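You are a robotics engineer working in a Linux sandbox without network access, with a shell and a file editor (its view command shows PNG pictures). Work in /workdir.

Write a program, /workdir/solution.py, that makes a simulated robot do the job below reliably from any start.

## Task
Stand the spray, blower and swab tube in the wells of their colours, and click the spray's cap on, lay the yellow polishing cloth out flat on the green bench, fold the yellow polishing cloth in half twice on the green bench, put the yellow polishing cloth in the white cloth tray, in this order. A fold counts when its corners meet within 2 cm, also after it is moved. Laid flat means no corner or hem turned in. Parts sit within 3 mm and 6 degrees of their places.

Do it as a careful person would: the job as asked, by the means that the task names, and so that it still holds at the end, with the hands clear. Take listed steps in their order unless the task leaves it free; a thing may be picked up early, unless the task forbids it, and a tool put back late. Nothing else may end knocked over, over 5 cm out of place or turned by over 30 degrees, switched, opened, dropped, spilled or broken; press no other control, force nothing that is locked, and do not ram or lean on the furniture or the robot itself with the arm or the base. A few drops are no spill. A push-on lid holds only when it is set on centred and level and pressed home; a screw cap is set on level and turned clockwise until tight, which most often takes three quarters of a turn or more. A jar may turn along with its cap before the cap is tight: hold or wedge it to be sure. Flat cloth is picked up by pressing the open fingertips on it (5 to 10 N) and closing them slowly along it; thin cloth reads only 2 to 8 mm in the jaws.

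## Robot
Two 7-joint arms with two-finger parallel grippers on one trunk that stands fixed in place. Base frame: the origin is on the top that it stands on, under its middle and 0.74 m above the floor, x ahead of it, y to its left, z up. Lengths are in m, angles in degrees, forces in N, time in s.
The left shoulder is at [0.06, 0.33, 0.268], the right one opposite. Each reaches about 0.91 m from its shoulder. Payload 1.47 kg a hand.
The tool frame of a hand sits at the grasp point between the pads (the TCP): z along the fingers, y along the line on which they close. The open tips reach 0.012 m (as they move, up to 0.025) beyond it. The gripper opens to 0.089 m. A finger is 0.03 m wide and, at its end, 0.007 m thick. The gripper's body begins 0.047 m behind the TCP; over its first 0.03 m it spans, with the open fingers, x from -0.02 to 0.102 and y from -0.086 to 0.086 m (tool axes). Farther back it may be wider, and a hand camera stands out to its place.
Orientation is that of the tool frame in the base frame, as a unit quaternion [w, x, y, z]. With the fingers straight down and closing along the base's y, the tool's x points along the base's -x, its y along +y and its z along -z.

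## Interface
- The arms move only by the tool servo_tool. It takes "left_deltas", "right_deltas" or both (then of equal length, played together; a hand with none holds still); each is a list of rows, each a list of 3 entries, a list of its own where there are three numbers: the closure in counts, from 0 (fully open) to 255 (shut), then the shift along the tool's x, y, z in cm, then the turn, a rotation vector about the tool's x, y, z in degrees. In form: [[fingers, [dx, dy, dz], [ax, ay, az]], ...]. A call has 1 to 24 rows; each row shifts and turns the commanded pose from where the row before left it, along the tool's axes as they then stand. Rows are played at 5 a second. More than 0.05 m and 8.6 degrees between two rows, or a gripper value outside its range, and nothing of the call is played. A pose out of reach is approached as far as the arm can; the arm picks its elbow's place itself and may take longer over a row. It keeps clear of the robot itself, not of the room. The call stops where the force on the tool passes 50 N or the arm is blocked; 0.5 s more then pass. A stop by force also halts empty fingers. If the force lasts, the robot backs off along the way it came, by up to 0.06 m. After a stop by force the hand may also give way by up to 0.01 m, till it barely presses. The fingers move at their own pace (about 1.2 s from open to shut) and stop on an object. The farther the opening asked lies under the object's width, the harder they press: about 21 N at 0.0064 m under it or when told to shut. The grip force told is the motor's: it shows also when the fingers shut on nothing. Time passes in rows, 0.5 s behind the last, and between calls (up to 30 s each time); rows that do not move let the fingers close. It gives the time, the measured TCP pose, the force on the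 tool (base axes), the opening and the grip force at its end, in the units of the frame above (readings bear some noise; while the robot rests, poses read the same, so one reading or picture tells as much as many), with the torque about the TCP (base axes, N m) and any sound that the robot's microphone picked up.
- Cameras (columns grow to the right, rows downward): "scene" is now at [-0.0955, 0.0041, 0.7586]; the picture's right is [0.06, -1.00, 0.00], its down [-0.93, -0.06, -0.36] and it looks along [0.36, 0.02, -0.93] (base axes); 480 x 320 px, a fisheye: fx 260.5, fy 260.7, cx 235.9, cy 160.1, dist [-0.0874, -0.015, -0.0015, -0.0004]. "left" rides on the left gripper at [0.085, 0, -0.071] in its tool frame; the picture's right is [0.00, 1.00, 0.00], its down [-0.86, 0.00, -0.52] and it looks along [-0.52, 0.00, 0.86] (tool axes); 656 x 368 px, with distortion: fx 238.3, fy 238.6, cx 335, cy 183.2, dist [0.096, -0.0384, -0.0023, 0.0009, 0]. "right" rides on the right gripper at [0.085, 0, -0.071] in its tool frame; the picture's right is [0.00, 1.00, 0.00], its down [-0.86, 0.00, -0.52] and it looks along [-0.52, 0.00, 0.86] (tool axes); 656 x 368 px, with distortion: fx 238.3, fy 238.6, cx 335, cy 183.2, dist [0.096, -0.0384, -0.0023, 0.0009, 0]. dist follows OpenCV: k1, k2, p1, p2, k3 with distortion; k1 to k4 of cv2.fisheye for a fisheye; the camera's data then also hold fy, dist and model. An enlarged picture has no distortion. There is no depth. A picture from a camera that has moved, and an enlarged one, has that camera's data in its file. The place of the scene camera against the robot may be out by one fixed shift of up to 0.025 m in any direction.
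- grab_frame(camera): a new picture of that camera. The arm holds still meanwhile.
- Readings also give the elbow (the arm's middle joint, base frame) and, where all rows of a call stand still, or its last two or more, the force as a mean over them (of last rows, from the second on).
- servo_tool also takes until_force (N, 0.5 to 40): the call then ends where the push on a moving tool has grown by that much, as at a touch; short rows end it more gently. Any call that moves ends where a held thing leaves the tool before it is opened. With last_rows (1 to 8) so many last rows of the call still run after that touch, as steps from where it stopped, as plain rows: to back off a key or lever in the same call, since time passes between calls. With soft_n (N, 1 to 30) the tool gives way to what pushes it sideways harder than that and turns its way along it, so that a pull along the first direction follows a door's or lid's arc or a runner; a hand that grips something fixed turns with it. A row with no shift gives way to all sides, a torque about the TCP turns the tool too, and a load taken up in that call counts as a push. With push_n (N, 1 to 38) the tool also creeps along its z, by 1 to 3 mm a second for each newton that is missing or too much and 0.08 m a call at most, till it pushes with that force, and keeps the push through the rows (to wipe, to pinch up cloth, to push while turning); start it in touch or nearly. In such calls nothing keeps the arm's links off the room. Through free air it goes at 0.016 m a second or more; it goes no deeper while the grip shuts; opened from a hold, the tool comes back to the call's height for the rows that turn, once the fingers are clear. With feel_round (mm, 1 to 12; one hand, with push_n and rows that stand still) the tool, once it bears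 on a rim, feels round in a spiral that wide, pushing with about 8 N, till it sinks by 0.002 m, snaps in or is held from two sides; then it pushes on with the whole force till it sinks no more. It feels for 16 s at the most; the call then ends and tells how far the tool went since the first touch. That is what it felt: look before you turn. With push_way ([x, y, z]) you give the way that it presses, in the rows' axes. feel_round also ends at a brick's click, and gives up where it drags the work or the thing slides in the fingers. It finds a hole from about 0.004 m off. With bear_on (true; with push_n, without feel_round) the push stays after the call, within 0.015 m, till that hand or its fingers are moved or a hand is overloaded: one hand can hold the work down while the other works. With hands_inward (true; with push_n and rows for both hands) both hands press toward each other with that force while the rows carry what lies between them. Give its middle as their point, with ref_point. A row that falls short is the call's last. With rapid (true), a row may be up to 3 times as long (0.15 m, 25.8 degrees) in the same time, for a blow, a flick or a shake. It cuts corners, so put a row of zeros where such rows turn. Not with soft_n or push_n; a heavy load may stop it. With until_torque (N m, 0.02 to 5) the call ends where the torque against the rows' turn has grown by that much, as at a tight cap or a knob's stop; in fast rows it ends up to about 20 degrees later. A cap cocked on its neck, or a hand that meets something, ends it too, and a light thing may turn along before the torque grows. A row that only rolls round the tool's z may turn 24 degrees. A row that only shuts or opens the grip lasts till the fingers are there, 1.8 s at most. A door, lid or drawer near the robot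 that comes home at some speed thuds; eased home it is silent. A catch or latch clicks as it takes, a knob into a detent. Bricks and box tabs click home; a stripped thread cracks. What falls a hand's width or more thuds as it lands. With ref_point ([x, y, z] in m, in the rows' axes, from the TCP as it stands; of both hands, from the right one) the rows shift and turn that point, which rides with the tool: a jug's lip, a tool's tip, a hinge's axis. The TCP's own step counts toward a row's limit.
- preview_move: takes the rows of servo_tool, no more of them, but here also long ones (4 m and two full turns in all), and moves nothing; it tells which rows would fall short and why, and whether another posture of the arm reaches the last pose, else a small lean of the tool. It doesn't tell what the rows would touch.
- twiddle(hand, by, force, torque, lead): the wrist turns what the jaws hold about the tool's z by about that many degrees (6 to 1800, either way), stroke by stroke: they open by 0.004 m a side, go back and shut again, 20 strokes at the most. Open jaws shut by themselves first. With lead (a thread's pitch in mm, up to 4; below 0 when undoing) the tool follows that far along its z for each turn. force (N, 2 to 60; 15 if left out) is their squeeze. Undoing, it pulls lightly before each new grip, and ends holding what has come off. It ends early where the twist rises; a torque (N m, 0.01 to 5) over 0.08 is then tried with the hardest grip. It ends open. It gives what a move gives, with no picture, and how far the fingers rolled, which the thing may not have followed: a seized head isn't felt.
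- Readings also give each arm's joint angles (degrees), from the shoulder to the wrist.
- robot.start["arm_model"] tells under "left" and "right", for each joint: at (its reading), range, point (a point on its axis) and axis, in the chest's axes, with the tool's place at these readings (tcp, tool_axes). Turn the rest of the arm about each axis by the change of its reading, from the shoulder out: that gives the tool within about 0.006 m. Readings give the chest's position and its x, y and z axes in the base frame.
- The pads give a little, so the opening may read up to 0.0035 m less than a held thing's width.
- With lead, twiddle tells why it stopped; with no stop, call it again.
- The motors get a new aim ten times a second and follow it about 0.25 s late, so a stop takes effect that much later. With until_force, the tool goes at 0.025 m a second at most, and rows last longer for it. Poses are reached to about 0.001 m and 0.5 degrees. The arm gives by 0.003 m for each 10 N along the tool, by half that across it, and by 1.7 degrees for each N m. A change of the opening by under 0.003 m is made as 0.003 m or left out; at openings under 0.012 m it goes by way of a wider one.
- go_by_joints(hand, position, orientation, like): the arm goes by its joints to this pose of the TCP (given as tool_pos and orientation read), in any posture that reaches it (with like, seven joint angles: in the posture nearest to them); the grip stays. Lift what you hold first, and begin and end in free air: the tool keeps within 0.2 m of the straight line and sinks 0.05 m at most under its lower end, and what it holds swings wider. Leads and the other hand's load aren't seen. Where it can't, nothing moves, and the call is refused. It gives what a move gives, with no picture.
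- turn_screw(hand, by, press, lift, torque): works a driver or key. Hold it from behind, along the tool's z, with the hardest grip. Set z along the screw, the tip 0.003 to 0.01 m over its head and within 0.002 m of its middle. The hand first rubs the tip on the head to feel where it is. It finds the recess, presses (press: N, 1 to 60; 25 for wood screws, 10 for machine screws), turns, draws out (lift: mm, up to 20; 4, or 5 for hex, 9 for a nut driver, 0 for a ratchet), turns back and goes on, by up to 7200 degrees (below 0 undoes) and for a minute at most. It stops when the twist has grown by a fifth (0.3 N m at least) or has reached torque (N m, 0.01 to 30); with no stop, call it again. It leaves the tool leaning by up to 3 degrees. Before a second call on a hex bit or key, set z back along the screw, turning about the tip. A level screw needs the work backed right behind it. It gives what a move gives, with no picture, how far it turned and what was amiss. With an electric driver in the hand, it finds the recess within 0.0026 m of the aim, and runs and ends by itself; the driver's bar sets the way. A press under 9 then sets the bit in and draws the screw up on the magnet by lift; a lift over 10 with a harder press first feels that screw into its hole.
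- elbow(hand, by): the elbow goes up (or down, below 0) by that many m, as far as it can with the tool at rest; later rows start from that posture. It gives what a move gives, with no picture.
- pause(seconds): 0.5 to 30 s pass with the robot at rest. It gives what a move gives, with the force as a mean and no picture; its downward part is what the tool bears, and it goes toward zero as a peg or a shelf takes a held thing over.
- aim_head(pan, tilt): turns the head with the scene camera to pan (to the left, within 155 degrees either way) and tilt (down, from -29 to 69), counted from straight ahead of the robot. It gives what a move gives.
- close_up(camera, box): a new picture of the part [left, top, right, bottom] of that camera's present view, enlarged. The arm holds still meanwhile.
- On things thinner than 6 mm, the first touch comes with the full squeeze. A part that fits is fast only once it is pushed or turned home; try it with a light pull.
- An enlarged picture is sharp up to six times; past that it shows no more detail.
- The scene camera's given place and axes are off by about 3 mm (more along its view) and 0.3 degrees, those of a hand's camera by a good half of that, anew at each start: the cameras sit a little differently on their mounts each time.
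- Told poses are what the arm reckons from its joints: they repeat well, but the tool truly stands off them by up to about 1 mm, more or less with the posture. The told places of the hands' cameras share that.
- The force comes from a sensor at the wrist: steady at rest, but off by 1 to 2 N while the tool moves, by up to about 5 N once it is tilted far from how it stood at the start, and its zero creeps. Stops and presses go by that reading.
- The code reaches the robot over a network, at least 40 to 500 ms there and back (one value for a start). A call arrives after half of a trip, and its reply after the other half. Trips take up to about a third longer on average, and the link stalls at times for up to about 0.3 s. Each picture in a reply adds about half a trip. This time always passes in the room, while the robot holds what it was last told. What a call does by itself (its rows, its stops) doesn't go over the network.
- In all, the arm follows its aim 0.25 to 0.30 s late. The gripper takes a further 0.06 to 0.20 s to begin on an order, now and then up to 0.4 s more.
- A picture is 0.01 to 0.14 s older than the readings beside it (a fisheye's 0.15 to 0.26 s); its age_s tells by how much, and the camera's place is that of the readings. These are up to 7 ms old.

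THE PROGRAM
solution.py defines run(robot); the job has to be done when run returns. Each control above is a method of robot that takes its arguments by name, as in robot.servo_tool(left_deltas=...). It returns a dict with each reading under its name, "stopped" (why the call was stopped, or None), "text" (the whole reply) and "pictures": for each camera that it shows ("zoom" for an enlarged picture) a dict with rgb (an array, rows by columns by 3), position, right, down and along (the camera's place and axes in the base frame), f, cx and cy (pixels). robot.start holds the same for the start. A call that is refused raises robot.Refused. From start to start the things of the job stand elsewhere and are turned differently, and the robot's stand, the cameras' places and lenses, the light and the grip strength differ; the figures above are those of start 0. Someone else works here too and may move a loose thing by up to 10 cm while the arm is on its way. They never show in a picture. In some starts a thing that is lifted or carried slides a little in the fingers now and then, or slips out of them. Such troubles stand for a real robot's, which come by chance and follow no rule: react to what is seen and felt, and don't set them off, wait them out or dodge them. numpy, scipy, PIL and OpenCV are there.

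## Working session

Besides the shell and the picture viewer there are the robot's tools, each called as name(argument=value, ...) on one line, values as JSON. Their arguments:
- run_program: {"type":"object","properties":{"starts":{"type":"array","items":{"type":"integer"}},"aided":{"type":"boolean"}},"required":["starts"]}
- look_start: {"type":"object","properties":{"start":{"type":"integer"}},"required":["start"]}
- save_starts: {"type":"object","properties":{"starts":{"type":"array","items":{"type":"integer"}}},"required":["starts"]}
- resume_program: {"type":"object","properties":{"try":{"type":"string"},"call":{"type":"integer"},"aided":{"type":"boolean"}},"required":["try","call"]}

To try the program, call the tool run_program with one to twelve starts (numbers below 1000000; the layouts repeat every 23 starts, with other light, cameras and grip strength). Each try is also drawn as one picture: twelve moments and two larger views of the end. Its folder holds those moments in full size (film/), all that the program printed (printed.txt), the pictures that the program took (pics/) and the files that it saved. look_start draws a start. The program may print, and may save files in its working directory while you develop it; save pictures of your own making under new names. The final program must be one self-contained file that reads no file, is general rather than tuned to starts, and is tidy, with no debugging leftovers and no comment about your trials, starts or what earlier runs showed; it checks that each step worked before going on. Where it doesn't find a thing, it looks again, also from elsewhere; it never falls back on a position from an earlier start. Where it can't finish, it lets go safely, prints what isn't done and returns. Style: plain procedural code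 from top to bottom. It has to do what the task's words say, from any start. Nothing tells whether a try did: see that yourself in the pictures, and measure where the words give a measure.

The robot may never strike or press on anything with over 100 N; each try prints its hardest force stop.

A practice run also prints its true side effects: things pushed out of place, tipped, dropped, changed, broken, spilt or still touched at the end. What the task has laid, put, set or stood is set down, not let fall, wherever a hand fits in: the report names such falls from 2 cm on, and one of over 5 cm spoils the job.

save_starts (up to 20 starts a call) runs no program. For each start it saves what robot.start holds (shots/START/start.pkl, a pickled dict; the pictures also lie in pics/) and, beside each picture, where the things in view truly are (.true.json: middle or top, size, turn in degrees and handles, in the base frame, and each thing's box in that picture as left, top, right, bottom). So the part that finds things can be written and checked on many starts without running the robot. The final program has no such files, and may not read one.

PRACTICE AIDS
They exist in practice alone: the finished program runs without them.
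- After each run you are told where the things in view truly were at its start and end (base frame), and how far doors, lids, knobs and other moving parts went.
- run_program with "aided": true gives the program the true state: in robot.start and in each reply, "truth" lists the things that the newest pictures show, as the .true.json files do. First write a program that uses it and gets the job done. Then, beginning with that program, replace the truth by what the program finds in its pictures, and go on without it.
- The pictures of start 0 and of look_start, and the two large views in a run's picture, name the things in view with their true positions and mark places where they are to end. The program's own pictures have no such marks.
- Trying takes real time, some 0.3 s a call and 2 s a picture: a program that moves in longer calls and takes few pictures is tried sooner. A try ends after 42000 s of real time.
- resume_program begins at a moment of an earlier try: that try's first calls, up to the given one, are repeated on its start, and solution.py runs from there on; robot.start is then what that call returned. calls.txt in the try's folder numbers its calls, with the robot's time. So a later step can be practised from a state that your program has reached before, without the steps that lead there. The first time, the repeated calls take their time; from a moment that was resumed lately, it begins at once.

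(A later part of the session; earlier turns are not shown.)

View /tmp/m.png

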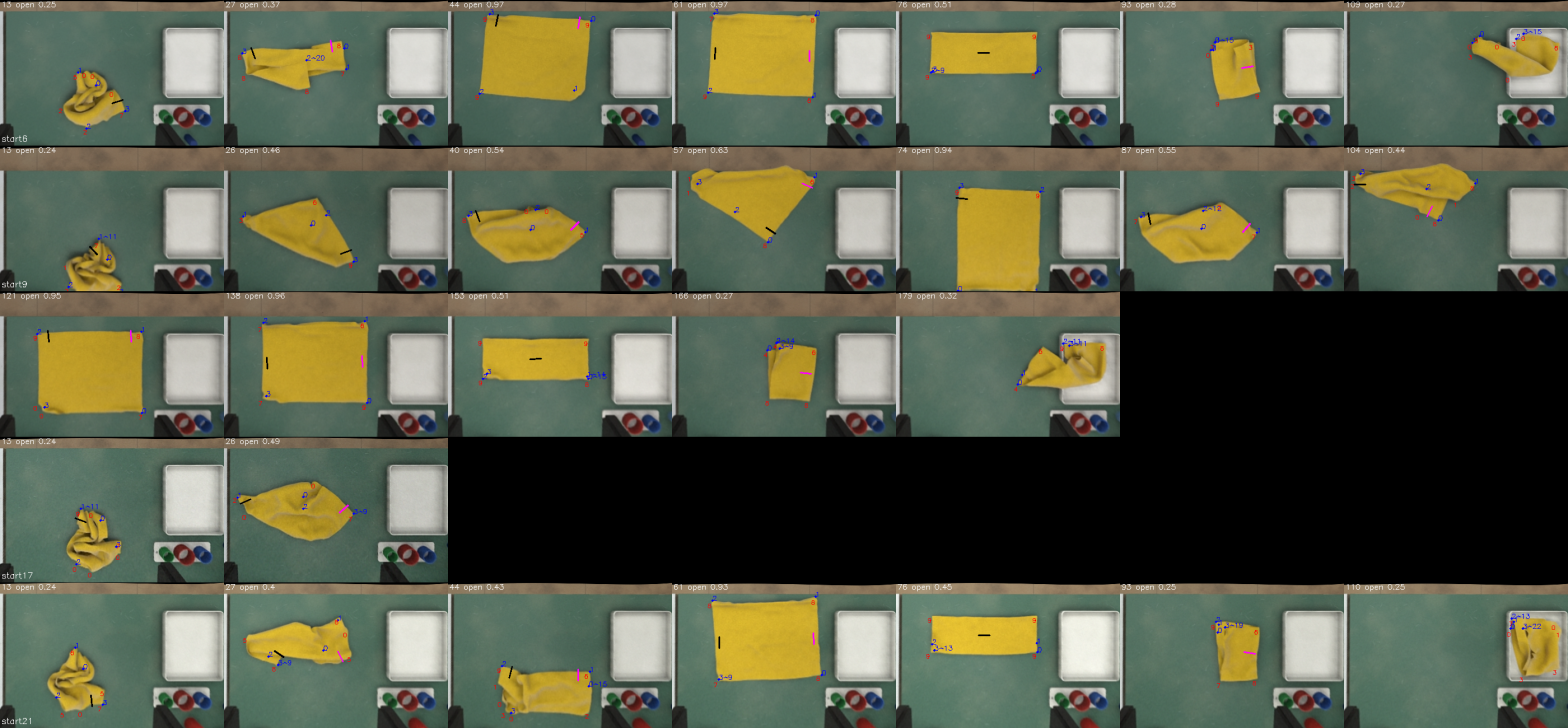

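View /tmp/m2.png

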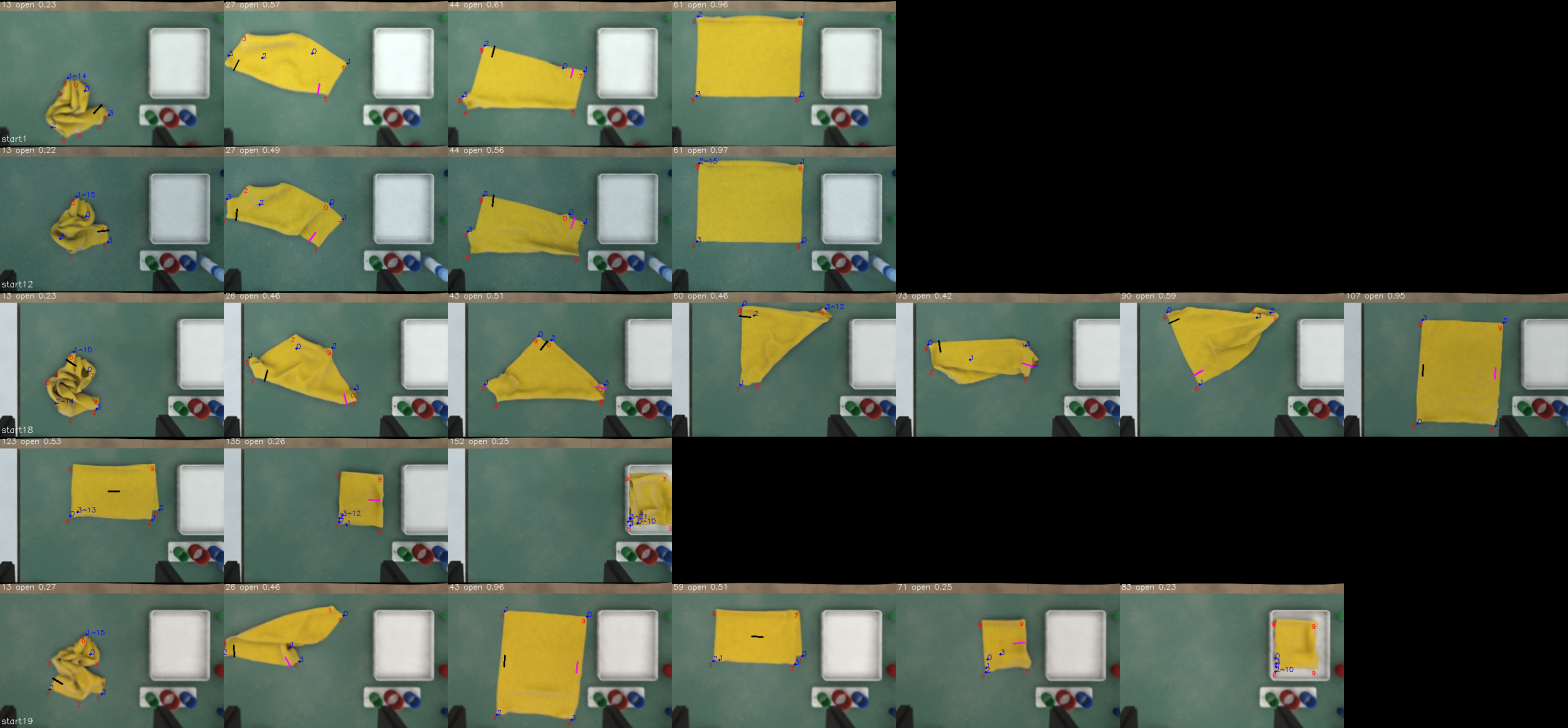

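```bash
cd /workdir; wc -l src/*; ls runs | tail -20
```

```text
  246 src/a_core.py
  171 src/b_vision.py
  229 src/c_bench.py
  318 src/d_items.py
  411 src/e_cloth.py
 1375 total
023_start12
024_start1
024_start12
024_start16
024_start17
024_start18
024_start21
024_start6
024_start9
025_start16
026_start12
027_start9
028_start1
028_start12
028_start17
028_start18
028_start19
028_start21
028_start6
028_start9
```

```bash
cd /workdir; cat src/a_core.py
```

```text
"""Racks a spray, a blower and a swab tube, caps the spray, then spreads, folds and stows a cloth.

Lengths are in m and angles in degrees. A pose is a pair (position, rotation matrix) in the base frame.
"""
import itertools

import cv2
import numpy as np
from scipy import ndimage, optimize
from scipy.spatial.transform import Rotation

HANDS = ("left", "right")
SIDE = {"left": 1, "right": -1}
UP = np.array([0.0, 0.0, 1.0])
OPEN = 0.0888
FINGER_REACH = 0.0245  # from the TCP to the tips of nearly shut fingers
WALL_X = -0.19
TRAVEL_Z = 0.23        # at this height a hand passes over everything on the bench

state = {}             # the robot, its last readings and what is known of the bench


class Trouble(Exception):
    """A step did not work."""


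# ---------------------------------------------------------------- geometry

def vec(*values):
    return np.array(values, float)


def norm(v):
    return np.sqrt(np.square(v).sum(-1))


def unit(v):
    return v / max((v @ v) ** 0.5, 1e-9)


def cross(a, b):
    return vec(a[1] * b[2] - a[2] * b[1], a[2] * b[0] - a[0] * b[2], a[0] * b[1] - a[1] * b[0])


def at_height(point, z):
    return vec(point[0], point[1], z)


def heading(yaw):
    return vec(np.cos(np.radians(yaw)), np.sin(np.radians(yaw)), 0)


def yaw_of(v):
    return np.degrees(np.arctan2(v[1], v[0]))


def wrap(angle):
    return (angle + 180) % 360 - 180


def turn(axis, angle):
    return cv2.Rodrigues(np.radians(angle) * np.asarray(axis, float))[0]


def angle_about(axis, a, b):
    return np.degrees(np.arctan2(cross(a, b) @ axis, a @ b))


def downward(yaw, tilt=0):
    """Fingers down, the camera on the side of yaw; tilt leans the fingers toward that side."""
    return turn(UP, yaw) @ np.diag([1.0, -1.0, -1.0]) @ turn([0, 1, 0], tilt)


def shifted(pose, shift):
    return pose[0] + shift, pose[1]


def between(a, b, share):
    spin = Rotation.from_matrix(a[1].T @ b[1]).as_rotvec()
    return a[0] + (b[0] - a[0]) * share, a[1] @ cv2.Rodrigues(spin * share)[0]


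def turn_between(a, b):
    return np.degrees(np.arccos(np.clip((np.trace(a[1].T @ b[1]) - 1) / 2, -1, 1)))


# ---------------------------------------------------------------- reach and clearance

def shoulder(hand):
    return vec(0.06, 0.33 * SIDE[hand], 0.268)


def posture(hand, pose):
    """Joint angles, elbow and wrist of an easy elbow-up posture for a pose, or None if there is none."""
    upper, fore = 0.2977, 0.3512
    along = pose[1][:, 2]
    knuckle = pose[0] - 0.247 * along - shoulder(hand)
    offset = unit(cross(along, cross(UP, knuckle)))
    for _ in range(12):
        wrist = knuckle - 0.076 * offset
        out, span = unit(at_height(wrist, 0)), min(max(norm(wrist), 0.1), 0.645)
        lean = np.arctan2(wrist @ out, wrist[2]) - np.arccos((upper**2 + span**2 - fore**2) / (2 * upper * span))
        elbow = upper * (out * np.sin(lean) + UP * np.cos(lean))
        slope = np.arctan2((wrist - elbow) @ out, (wrist - elbow)[2]) + np.radians(12.75)
        forearm = out * np.sin(slope) + UP * np.cos(slope)
        wanted = unit(forearm - (forearm @ along) * along)
        wanted *= np.sign(wanted @ cross(along, cross(UP, out)))
        miss, offset = norm(wanted - offset), unit(offset + 1.5 * wanted)
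        if miss < 0.01:
            break
    hinge, mirror, j2 = cross(offset, along), -SIDE[hand], np.degrees(lean) - 10.16
    joints = vec(mirror * yaw_of(out), j2, 0, (np.degrees(slope) - j2) % 360,
                 mirror * angle_about(forearm, cross(UP, out), hinge), angle_about(hinge, forearm, along),
                 mirror * angle_about(along, offset, pose[1][:, 0]))
    easy = (miss < 0.05 and span < 0.635 and abs(joints[0]) < 125 and joints[3] < 177 and abs(joints[4]) < 75
            and -85 < joints[5] < 165 and abs(joints[6]) < 166 and shoulder(hand)[0] + elbow[0] > WALL_X + 0.135)
    return (joints, shoulder(hand) + elbow, shoulder(hand) + wrist) if easy else None


def hand_spheres(pose, width):
    """Spheres (x, y, z, radius) that cover a hand with this opening."""
    tip = FINGER_REACH - 0.012 * (width / OPEN) ** 3
    spheres = [(0.091, 0, -0.083, 0.023), (0.055, 0, -0.11, 0.012), (-0.045, 0, -0.1, 0.025),
               (0, 0, -0.072, 0.026), (0, 0, -0.17, 0.042), (0, 0, -0.225, 0.048)]
    for s in (-1, 1):
        spheres += [(0, s * 0.027, -0.072, 0.026), (0, s * 0.017, -0.115, 0.037),
                    (0, s * (0.042 + 0.34 * width), -0.056, 0.016), (0, s * (width / 2 + 0.008), -0.025, 0.015)]
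        spheres += [(x, s * (width / 2 + 0.005), z, 0.007) for x in (-0.009, 0.009) for z in (tip - 0.006, 0)]
    spheres = np.array(spheres)
    return np.c_[pose[0] + spheres[:, :3] @ pose[1].T, spheres[:, 3]]


def gap_to_posts(spheres, posts):
    """The least gap between spheres and upright cylinders (x, y, radius, top)."""
    posts = np.array(posts, float).reshape(-1, 4)
    aside = norm(spheres[:, None, :2] - posts[:, :2]) - posts[:, 2]
    above = spheres[:, None, 2] - posts[:, 3]
    gaps = np.hypot(np.maximum(aside, 0), np.maximum(above, 0)) - spheres[:, None, 3]
    return gaps.min(initial=1.0)


def robot_posts():
    return [(0, 0, 0.05, 1.0)] + [(*shoulder(hand)[:2], 0.065, 0.36) for hand in HANDS]


def backed_off(pose, distance):
    return shifted(pose, -distance * pose[1][:, 2])


def raised(pose, z):
    return at_height(pose[0], max(z, pose[0][2])), pose[1]


def unfolded(hand, pose, radius=0.3):
    """A pose shifted outward till the wrist is this far from the shoulder, lest the elbow swing back to the wall."""
    wrist = at_height(backed_off(pose, 0.247)[0] - shoulder(hand), 0)
    return shifted(pose, max(radius - norm(wrist), 0) * unit(wrist))


def approach(hand, pose):
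    """The poses from travel height down to a pose."""
    return [unfolded(hand, raised(backed_off(pose, 0.1), TRAVEL_Z)), shifted(backed_off(pose, 0.045), 0.03 * UP),
            backed_off(pose, 0.025), pose]


# ---------------------------------------------------------------- moving

def command(name, **arguments):
    robot = state["robot"]
    try:
        reply = getattr(robot, name)(**arguments)
    except robot.Refused as refusal:
        raise Trouble(f"{name} was refused: {refusal}")
    if "left_tool_pos" in reply:
        take_readings(reply)
    state["heard"] += str(reply.get("heard") or "")
    return reply


def take_readings(reply):
    state["readings"] = reply
    for hand in HANDS:
        w, x, y, z = reading(hand, "orientation")
        state["pose"][hand] = vec(*reading(hand, "tool_pos")), Rotation.from_quat([x, y, z, w]).as_matrix()


def reading(hand, name):
    return state["readings"][f"{hand}_{name}"]


def pose_of(hand):
    return state["pose"][hand]


def play(paths, **options):
    """Sends the hands through lists of poses, one row each. Returns why they stopped early, or None."""
    rows = {}
    for hand, path in paths.items():
        closure = int(round(255 * (1 - state["opening"][hand] / OPEN)))
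        rows[hand] = [[closure, (100 * a[1].T @ (b[0] - a[0])).tolist(),
                       Rotation.from_matrix(a[1].T @ b[1]).as_rotvec(degrees=True).tolist()]
                      for a, b in zip([pose_of(hand)] + path, path)]
    for first in range(0, len(path), 24):
        part = {f"{hand}_deltas": rows[hand][first:first + 24] for hand in rows}
        stopped = command("servo_tool", **part, **options)["stopped"]
        if stopped:
            return stopped
    return None


def glide(*waypoints, step=0.04, **options):
    """Moves straight through waypoints ({hand: pose}). Returns why it stopped early, or None."""
    last = {hand: pose_of(hand) for hand in waypoints[0]}
    paths = {hand: [] for hand in last}
    for goal in waypoints:
        count = 1 + int(max(max(norm(goal[hand][0] - last[hand][0]) / step,
                                turn_between(last[hand], goal[hand]) / 8) for hand in goal))
        for hand in goal:
            paths[hand] += [between(last[hand], goal[hand], (k + 1) / count) for k in range(count)]
        last = goal
    return play(paths, **options)


def move(*waypoints, step=0.04):
    """Moves straight through waypoints and makes sure that the hands arrived."""
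    stopped = glide(*waypoints, step=step)
    if stopped or any(norm(pose_of(hand)[0] - pose[0]) > 0.012 for hand, pose in waypoints[-1].items()):
        raise Trouble(f"a move fell short ({stopped or 'out of reach'})")


def set_opening(hands, width, **options):
    for hand in hands:
        state["opening"][hand] = width
    return play({hand: [pose_of(hand)] for hand in hands}, **options)


def swing(hand, pose):
    """Takes an empty hand by its joints through free air, into an easy posture."""
    x, y, z, w = Rotation.from_matrix(pose[1]).as_quat().tolist()
    easy = posture(hand, pose)
    if easy is None:
        raise Trouble("a pose is out of easy reach")
    stopped = command("go_by_joints", hand=hand, position=pose[0].tolist(), orientation=[w, x, y, z],
                      like=easy[0].tolist())["stopped"]
    if stopped:
        raise Trouble(f"a move fell short ({stopped})")
```

```bash
cd /workdir; cat src/e_cloth.py
```

```text
# ---------------------------------------------------------------- seeing the cloth

CLOTH = (0.29, 0.37)   # its short and its long side
CELL = 0.002           # the spacing of the points of its outline


def free_area():
    """The limits (near, far, right, left) of the bench's clear part, beside the tray and the rack."""
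    top = cv2.morphologyEx(np.uint8(state["bench"]), cv2.MORPH_OPEN, np.ones((7, 7)))
    grid = bench_grid(0.005)
    beside = max(tray_parts(*state["tray"])[0][1][:, 1].max(), *(well[1] + 0.035 for well in state["wells"].values()))
    return 0.13, grid[top.sum(1) > 20, 0, 0].max(), beside, grid[0, top.sum(0) > 20, 1].max()


def cloth_outline(picture, z=0.003):
    """Evenly spaced points around the cloth, counterclockwise, or None."""
    grid = bench_grid(CELL)
    _, far, _, left = free_area()
    yellow = sample(picture["colour"]["yellow"], project(picture, grid + z * UP)) > 0.35
    yellow &= (grid[..., 0] < far + 0.01) & (grid[..., 1] < left + 0.01) & (grid[..., 1] > state["tray"][1] - 0.2)
    borders, _ = cv2.findContours(cv2.morphologyEx(np.uint8(yellow), cv2.MORPH_OPEN, np.ones((3, 3))),
                                  cv2.RETR_EXTERNAL, cv2.CHAIN_APPROX_NONE)
    border = max(borders, key=cv2.contourArea, default=None)
    if border is None or cv2.contourArea(border) * CELL**2 < 0.006:
        return None
    points = ndimage.gaussian_filter1d(grid[border[:, 0, 1], border[:, 0, 0]], 1, axis=0, mode="wrap")
    points = points if area_of(points) > 0 else points[::-1]
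    way = np.cumsum(norm(points - np.roll(points, 1, 0)))
    return np.transpose([np.interp(np.arange(0, way[-1], CELL), way, values, period=way[-1]) for values in points.T])


def area_of(points):
    return np.cross(points, np.roll(points, -1, 0))[:, 2].sum() / 2


def look_at_cloth():
    """The cloth's outline as seen from above."""
    for hand, point, yaw, tilt in (("left", (0.48, 0.16, 0.42), 0, 5), ("right", (0.40, -0.12, 0.40), 60, 15),
                                   ("left", (0.42, 0.10, 0.30), -30, -15)):
        points = cloth_outline(look_from(hand, (vec(*point), downward(yaw, tilt))))
        if points is not None:
            return points
    raise Trouble("the cloth was not found")


def line_through(points):
    """The middle and the direction of a run of points, and how far they stray from that line."""
    middle = points.mean(0)
    way = np.linalg.svd(points - middle, full_matrices=False)[2][0]
    return middle, way * np.sign(way @ (points[-1] - points[0])), np.std((points - middle) @ cross(UP, way))


def find_tips(points):
    """The jutting spots of an outline, each with the ways of its two edges and how much it is like a true corner."""
    ahead, behind = np.roll(points, -8, 0) - points, points - np.roll(points, 8, 0)
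    bend = np.degrees(np.arctan2(np.cross(behind, ahead)[:, 2], (behind * ahead).sum(1)))
    tips = []
    for index in np.flatnonzero((bend > 35) & (bend == ndimage.maximum_filter1d(bend, 19, mode="wrap"))):
        (_, onward, stray_a), (_, back, stray_b) = (
            line_through(points.take(index + way * np.arange(3, 19), 0, mode="wrap")) for way in (1, -1))
        angle = angle_about(UP, onward, back) % 360
        worth = (ramp(-abs(angle - 88), -50, -12) * (0.4 + 0.6 * ramp(bend[index], 45, 75))
                 * (0.5 + 0.5 * ramp(-max(stray_a, stray_b), -0.002, -0.0006)))
        tips.append(dict(index=index, point=points[index], onward=onward, back=back, angle=angle, worth=worth))
    return tips


def fit_rectangle(points):
    """The corners of the four-sided figure whose sides follow the outline best, counterclockwise."""
    corners = np.c_[cv2.boxPoints(cv2.minAreaRect(np.float32(points[:, :2]))), np.zeros(4)]
    corners = corners if area_of(corners) > 0 else corners[::-1]
    sides = []
    for a, b in zip(corners, np.roll(corners, -1, 0)):
        along, inward = (points - a) @ (b - a) / norm(b - a) ** 2, (points - a) @ cross(UP, unit(b - a))
        run = points[(np.abs(along - 0.5) < 0.42) & (inward < 0.045)]
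        if len(run) < 10:
            return corners
        sides.append(line_through(run[np.argsort(run @ (b - a))]))
    return np.array([a + u * cross(b - a, v)[2] / cross(u, v)[2]
                     for (a, u, _), (b, v, _) in zip(sides[-1:] + sides, sides)])


def shape_of(points):
    """The corners of the outline's rectangle, its sides' lengths, and how far the outline strays from it."""
    corners = fit_rectangle(points)
    polygon = np.float32(corners[:, :2])
    stray = max(abs(cv2.pointPolygonTest(polygon, point[:2].tolist(), True)) for point in points)
    missing = max(norm(points - corner).min() for corner in corners)
    return corners, norm(np.roll(corners, -1, 0) - corners), max(stray, missing)


def is_flat(points):
    _, sides, stray = shape_of(points)
    log('flat?', sides, stray, area_of(points) / np.prod(CLOTH))
    return stray < 0.014 and np.all(np.sort(sides) > np.repeat(CLOTH, 2) - 0.018)


# ---------------------------------------------------------------- holding the cloth

PINCH = 0.04           # the opening with which flat cloth is pinched


def leaning(hand, tips, yaw):
    """The pose with the fingertips at a point, the fingers as nearly straight down as the arm's reach allows."""
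    out = at_height(tips - shoulder(hand), 0)
    reach = np.clip(norm(out), 0.235 + 0.42 * tips[2], 0.07 + np.sqrt(0.615**2 - tips[2] ** 2))
    lean = np.degrees(np.arcsin(np.clip((reach - norm(out)) / 0.247, -0.9, 0.9)))
    axes = turn(cross(UP, unit(out)), lean) @ downward(yaw)
    return tips - FINGER_REACH * axes[:, 2], axes


def arm_spheres(hand, pose):
    _, elbow, wrist = posture(hand, pose)
    links = np.vstack([np.linspace(shoulder(hand), elbow, 4), np.linspace(elbow, wrist, 6)])
    return np.vstack([hand_spheres(pose, PINCH), np.c_[links, np.full(len(links), 0.055)]])


def is_clear(waypoints):
    """Whether the hands can go through waypoints in easy postures, clear of each other and of the bench's things."""
    posts = bench_posts()
    if any(clearance(hand, [point[hand] for point in waypoints], PINCH, posts) < 0.004 for hand in waypoints[0]):
        return False
    for point in waypoints if len(waypoints[0]) == 2 else []:
        a, b = (arm_spheres(hand, point[hand]) for hand in HANDS)
        if (norm(a[:, None, :3] - b[:, :3]) - a[:, None, 3] - b[:, 3]).min() < 0.012:
            return False
    return True


def poses_at(grips, middle, yaw, half):
    """The poses of hands that hold the cloth on a line; grips tells each hand's end of it and its own turn from it."""
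    return {hand: leaning(hand, middle + end * half * heading(yaw), yaw + own) for hand, (end, own) in grips.items()}


def through(grips, stations):
    """Waypoints through stations (middle, yaw, half), close enough together to follow their curve."""
    waypoints = []
    for a, b in zip(stations, stations[1:]):
        swept = wrap(b[1] - a[1])
        count = 1 + int(max(norm(b[0] - a[0]) / 0.07, abs(swept) / 15))
        waypoints += [poses_at(grips, a[0] + share * (b[0] - a[0]), a[1] + share * swept, a[2] + share * (b[2] - a[2]))
                      for share in np.arange(count) / count]
    return waypoints + [poses_at(grips, *stations[-1])]


def laying(grips, half, way, drop, middle):
    """The waypoints that draw hanging cloth along the yaw way till it lies around middle, or None.

    Its lower edge is first swept flat over the bench, lest it roll under."""
    near, _, right, _ = free_area()
    hang = drop - 0.022
    for run_up in (0.1, 0.07, 0.04, 0.01, -0.02):
        profile = ((hang + run_up + 0.04, hang + 0.022), (hang + run_up + 0.02, hang + 0.005),
                   (hang + 0.2 * run_up - 0.03, hang - 0.04), (0.045, 0.035), (0, 0.008))
        points = [middle + (drop / 2 - behind) * heading(way) + z * UP for behind, z in profile]
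        waypoints = through(grips, [(point, way + 90, half) for point in points])
        if points[0][0] > near + 0.02 and points[0][1] > right + half and is_clear(waypoints):
            return waypoints
    return None


def plan_hold(spots, way, hung, lay, halves=()):
    """How hands can pinch their spots, hang the cloth at the point hung and lay it down along the yaw way, or None.

    A spot is (point, way of the held edge, end of that edge); lay(grips, half, way) plans the laying."""
    (first, edge, _), (last, _, _) = (pick(spots.values(), key=lambda spot: spot[2]) for pick in (min, max))
    middle, yaw, half = (first + last) / 2, yaw_of(last - first if len(spots) == 2 else edge), norm(last - first) / 2
    for turns in itertools.product((0, 180), repeat=len(spots)):
        grips = {hand: (spots[hand][2], own) for hand, own in zip(spots, turns)}
        poses = {hand: (point + (FINGER_REACH + 0.0015) * UP, downward(yaw_of(edge) + grips[hand][1]))
                 for hand, (point, edge, _) in spots.items()}
        lift = through(grips, [(at_height(middle, 0.3 * hung[2]), yaw, half),
                               (at_height(middle, min(hung[2], 0.24)), yaw, half), (hung, way + 90, half)])
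        if is_clear([poses] + lift) and all(lay(grips, max(half, wide), way) for wide in halves or [half]):
            return dict(poses=poses, grips=grips, lift=lift, hung=hung, half=half, way=way, lay=lay)
    return None


def press_fingers(hand, width, force, shift=np.zeros(3)):
    """Presses the fingertips down, and then brings them to an opening while the hand shifts."""
    before, after = (int(round(255 * (1 - opening / OPEN))) for opening in (state["opening"][hand], width))
    steps = 8 if shift.any() else 1
    rows = [[before, [0, 0, 0], [0, 0, 0]]] * 3 + [
        [int(before + (after - before) * (k + 1) / steps), (100 * shift @ pose_of(hand)[1] / steps).tolist(), [0, 0, 0]]
        for k in range(steps)]
    state["opening"][hand] = width
    command("servo_tool", **{f"{hand}_deltas": rows}, push_n=force)


def pinch(poses, layers):
    """Presses the open fingertips on the cloth and shuts them. Returns whether each hand has all its layers.

    Layers move together only under a light press."""
    poses = {hand: shifted(pose, 0.0012 * layers * UP) for hand, pose in poses.items()}
    for hand in poses:
        state["opening"][hand] = PINCH + 0.004 * (layers - 1)
    move({hand: shifted(pose, 0.045 * UP) for hand, pose in poses.items()}, step=0.03)
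    glide({hand: shifted(pose, 0.012 * UP) for hand, pose in poses.items()}, poses, step=0.008)
    for hand, pose in poses.items():
        press_fingers(hand, 0, 7 if layers == 1 else 4)
        log('pinched', hand, reading(hand, "width"), pose_of(hand)[0][2])
        if not has_cloth([hand], layers):
            glide({hand: shifted(pose, 0.01 * UP)}, step=0.01)
            set_opening([hand], PINCH + 0.004 * layers + 0.002)
            glide({hand: pose}, step=0.005)
            press_fingers(hand, 0, 7 if layers == 1 else 3)
            log('pinched again', hand, reading(hand, "width"))
    return has_cloth(poses)


def has_cloth(hands, layers=1):
    return all(reading(hand, "width") > {1: 0.0007, 2: 0.0034, 4: 0.006}[layers] for hand in hands)


def let_go(hands, way):
    """Opens the fingers a little and draws them up off the cloth."""
    for hand in hands:
        state["opening"][hand] = min(reading(hand, "width") + 0.018, PINCH)
    play({hand: [pose_of(hand)] for hand in hands})
    glide({hand: shifted(pose_of(hand), 0.01 * way + 0.035 * UP) for hand in hands}, step=0.01)
    glide({hand: leaning(hand, at_height(pose_of(hand)[0], TRAVEL_Z - 0.02), yaw_of(pose_of(hand)[1][:, 0]))
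           for hand in hands})


def hover_over(poses):
    """Brings the hands to travel height over these poses."""
    for count, hand in enumerate(sorted(poses)):
        above = leaning(hand, at_height(poses[hand][0], TRAVEL_Z - 0.02), yaw_of(poses[hand][1][:, 0]))
        (swing if count else send_alone)(hand, above)


def draw(waypoints, step=0.025):
    """Carries the cloth through waypoints. Returns whether the hands got through and still have it."""
    return not glide(*waypoints, step=step) and has_cloth(waypoints[0])


def set_down(hands):
    """Lowers whatever the hands still hold to the bench, and lets go."""
    near, far, right, left = free_area()
    for hand in hands:
        if has_cloth([hand]) and pose_of(hand)[0][2] > 0.05:
            tips = np.clip(pose_of(hand)[0], (near + 0.17, right + 0.1, 0.02), (far - 0.08, left - 0.1, 0.02))
            glide({hand: leaning(hand, tips, yaw_of(pose_of(hand)[1][:, 0]))}, step=0.03)
    let_go(hands, np.zeros(3))


def stretch(grips, middle, yaw, half):
    """Draws the hands apart till the cloth between them is taut. Returns half their distance then."""
    glide(*(poses_at(grips, middle, yaw, wider) for wider in np.arange(half, 0.24, 0.02)), step=0.01, until_force=2.5)
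    tips = [pose_of(hand)[0] + FINGER_REACH * pose_of(hand)[1][:, 2] for hand in HANDS]
    log('stretched', norm(tips[0] - tips[1]), [reading(hand, "width") for hand in grips])
    return norm(tips[0] - tips[1]) / 2 - 0.004


def hang_and_lay(plan, layers=1, taut=False):
    """Carries out a plan to take the cloth up and lay it down. Returns where the hands let it go, if that worked."""
    grips, way, half = plan["grips"], plan["way"], plan["half"]
    hover_over(plan["poses"])
    if pinch(plan["poses"], layers) and draw(plan["lift"]):
        waypoints = plan["lay"](grips, stretch(grips, plan["hung"], way + 90, half) if taut and half else half, way)
        if waypoints and has_cloth(grips) and draw(waypoints):
            let_go(grips, heading(way))
            return [at_height(pose[0], 0) for pose in waypoints[-1].values()]
    set_down(grips)
    return []


# ---------------------------------------------------------------- spreading the cloth

OFF_CORNER = 0.037     # a pinch leaves a crease, which must not lie across a corner


def corner_pinch(tip, end):
    """Where to pinch a tip at the first (-1) or the last (1) end of a hem, and that hem's counterclockwise way."""
    hem = tip["onward"] if end < 0 else -tip["back"]
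    return tip["point"] - end * OFF_CORNER * hem + 0.013 * cross(UP, hem), hem, end


def rank_pairs(points, released):
    """Pairs of tips in counterclockwise order, with first those most likely to be the two ends of one hem."""
    ranked = []
    for a, b in itertools.permutations(find_tips(points), 2):
        chord = b["point"] - a["point"]
        run = points.take(range(a["index"], b["index"] + len(points) * (b["index"] < a["index"])), 0, mode="wrap")
        if norm(chord) > 0.23 and len(run) < 0.56 * len(points):
            straight = ramp(-np.abs((run - a["point"]) @ cross(UP, unit(chord))).max(), -0.06, -0.015)
            side = max(ramp(-abs(norm(chord) - length + 0.008), -0.05, -0.015) for length in CLOTH)
            again = sum(any(norm(tip["point"] - spot) < 0.05 for spot in released) for tip in (a, b))
            ranked.append((a["worth"] + b["worth"] + side * (0.4 + 0.6 * straight) + 2 * min(norm(chord), 0.42)
                           - (0, 0.2, 0.9)[again], a, b))
    ranked.sort(key=lambda pair: -pair[0])
    log('pairs', [(round(float(w), 2), a['point'][:2].round(2).tolist(), b['point'][:2].round(2).tolist()) for w, a, b in ranked[:4]])
    return [(a, b) for worth, a, b in ranked if worth > max(1.3, ranked[0][0] - 0.7)]


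def spreading(grips, half, way):
    """The waypoints that lay the whole cloth down along the yaw way, or None."""
    _, far, right, left = free_area()
    width = 2 * (half + OFF_CORNER)
    drop = np.interp(width, (0.1, 0.3, 0.35, 0.4, 0.46), (0.42, CLOTH[1] - 0.01, CLOTH[0] - 0.01, CLOTH[0] - 0.01, 0.23))
    size = np.abs(drop * heading(way)) + np.abs(max(width, 0.3) * heading(way + 90))
    middle = vec(far - 0.04 - size[0] / 2, min(right + 0.04 + size[1] / 2, (right + left) / 2 - 0.01), 0)
    return laying(grips, half, way, drop, middle)


def spread_plans(points, released):
    """Ways to take the cloth, the best first: by two tips, else by one, which draws it out for the next round.

    It is always laid down with the outer fingers leading, so that its hem is not left turned in."""
    _, _, right, left = free_area()
    hung = vec(0.4, (right + left) / 2 - 0.04, 0.34)
    for a, b in rank_pairs(points, released):
        options = [({"right": corner_pinch(a, -1), "left": corner_pinch(b, 1)}, 0),
                   ({"left": corner_pinch(a, -1), "right": corner_pinch(b, 1)}, 180)]
        for spots, way in options[::1 if a["point"][1] < b["point"][1] else -1]:
            yield plan_hold(spots, way, hung, spreading, [side / 2 - OFF_CORNER for side in CLOTH])
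    tips = sorted(find_tips(points), key=lambda tip: -tip["worth"] - 4 * norm(tip["point"] - points.mean(0)))
    for (hand, way), tip, end in itertools.product((("left", 90), ("right", 0), ("right", -90)), tips, (-1, 1)):
        yield plan_hold({hand: corner_pinch(tip, end)}, way, hung + 0.1 * UP, spreading)


def first_plan(plans):
    plan = next(filter(None, plans), None)
    if plan is None:
        raise Trouble("there is no room to take the cloth")
    return plan


def spread_cloth():
    """Lays the cloth out flat. Returns its outline."""
    released = []
    for _ in range(9):
        points = look_at_cloth()
        if is_flat(points):
            return points
        released = hang_and_lay(first_plan(spread_plans(points, released)), taut=True)
    raise Trouble("the cloth could not be laid out flat")


# ---------------------------------------------------------------- folding the cloth

def side_middles(corners):
    return (corners + np.roll(corners, -1, 0)) / 2


def first_fold_plans(corners):
    """Ways to lift the cloth by both ends of a middle line, so that it hangs folded, and to lay it down so."""
    _, _, right, _ = free_area()
    ends = side_middles(corners)
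    for k, way in itertools.product(np.argsort(ends[:, 1] - np.roll(ends[:, 1], 2)), (0, 180)):
        crease, drop = ends[k - 2] - ends[k], norm(ends[k - 1] - ends[k - 3]) / 2
        if (norm(crease) > 2 * drop) != (state["option"] == "A"):
            continue
        along = unit(crease) * (1 if way == 0 else -1)
        spots = {"right": (ends[k] + 0.018 * unit(crease), along, -1 if way == 0 else 1),
                 "left": (ends[k - 2] - 0.018 * unit(crease), along, 1 if way == 0 else -1)}
        middle = vec(state["tray"][0] + 0.02, right + 0.05 + norm(crease) / 2, 0)
        yield plan_hold(spots, way, at_height(middle, drop + 0.02),
                        lambda grips, half, way: laying(grips, half, way, drop, middle))


def second_fold_plans(corners, first_way):
    """Ways to lift the folded cloth by its middle with one hand, and to lay it down folded again beside the tray."""
    _, _, right, _ = free_area()
    ends = side_middles(corners)
    k = np.argmin(norm(ends - np.roll(ends, 2, 0)))
    drop = norm(ends[k - 1] - ends[k - 3]) / 2
    middle = vec(state["tray"][0], right + 0.13, 0)
    for hand, sign in itertools.product(HANDS, (1, -1)):
        edge = sign * unit(ends[k - 2] - ends[k])
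        way = -90 if state["option"] == "B" else 180 * (edge @ heading(first_way) > 0)
        if edge[0] > 0 or state["option"] == "A":
            yield plan_hold({hand: (ends.mean(0), edge, 0)}, way, at_height(ends.mean(0), drop + 0.02),
                            lambda grips, half, way: laying(grips, half, way, drop, middle))


def fold_cloth(points):
    plan = first_plan(first_fold_plans(fit_rectangle(points)))
    hang_and_lay(plan)
    points = look_at_cloth()
    corners, sides, stray = shape_of(points)
    log('fold 1', sides, stray)
    hang_and_lay(first_plan(second_fold_plans(corners, plan["way"])), 2)
    points = look_at_cloth()
    corners, sides, stray = shape_of(points)
    log('fold 2', sides, stray)
    return points


def stow_cloth(points):
    """Draws the folded cloth by its nearest long edge over the rim and into the tray."""
    x, y, yaw = state["tray"]
    way = min((yaw + 90, yaw - 90), key=lambda way: heading(way)[1])
    ends = side_middles(fit_rectangle(points))
    k = np.argmax(ends @ heading(way))
    out, length = unit(ends[k] - ends[k - 2]), norm(ends[k] - ends[k - 2])
    start, gathered = ends[k] - 0.03 * out, 0.056
    end = vec(x, y, TRAY_FLOOR) + (length / 2 - gathered) * heading(way)
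    grips = {"right": (0, 0)}
    poses = {"right": (start + (FINGER_REACH + 0.0015) * UP, downward(yaw_of(out) + 90))}
    waypoints = through(grips, [(start + 0.015 * out + 0.04 * UP, yaw_of(out) + 90, 0),
                                (vec(x, y, 0.05) - 0.11 * heading(way), way + 90, 0),
                                (at_height(end, 0.04), way + 90, 0), (end + 0.008 * UP, way + 90, 0)])
    log('stow clear', is_clear([poses] + waypoints))
    hover_over(poses)
    if pinch(poses, 4) and draw(waypoints, step=0.015):
        press_fingers("right", gathered, 3, gathered / 2 * heading(way))
        glide({"right": shifted(pose_of("right"), 0.06 * UP)}, step=0.015)
    look_at_cloth()
```

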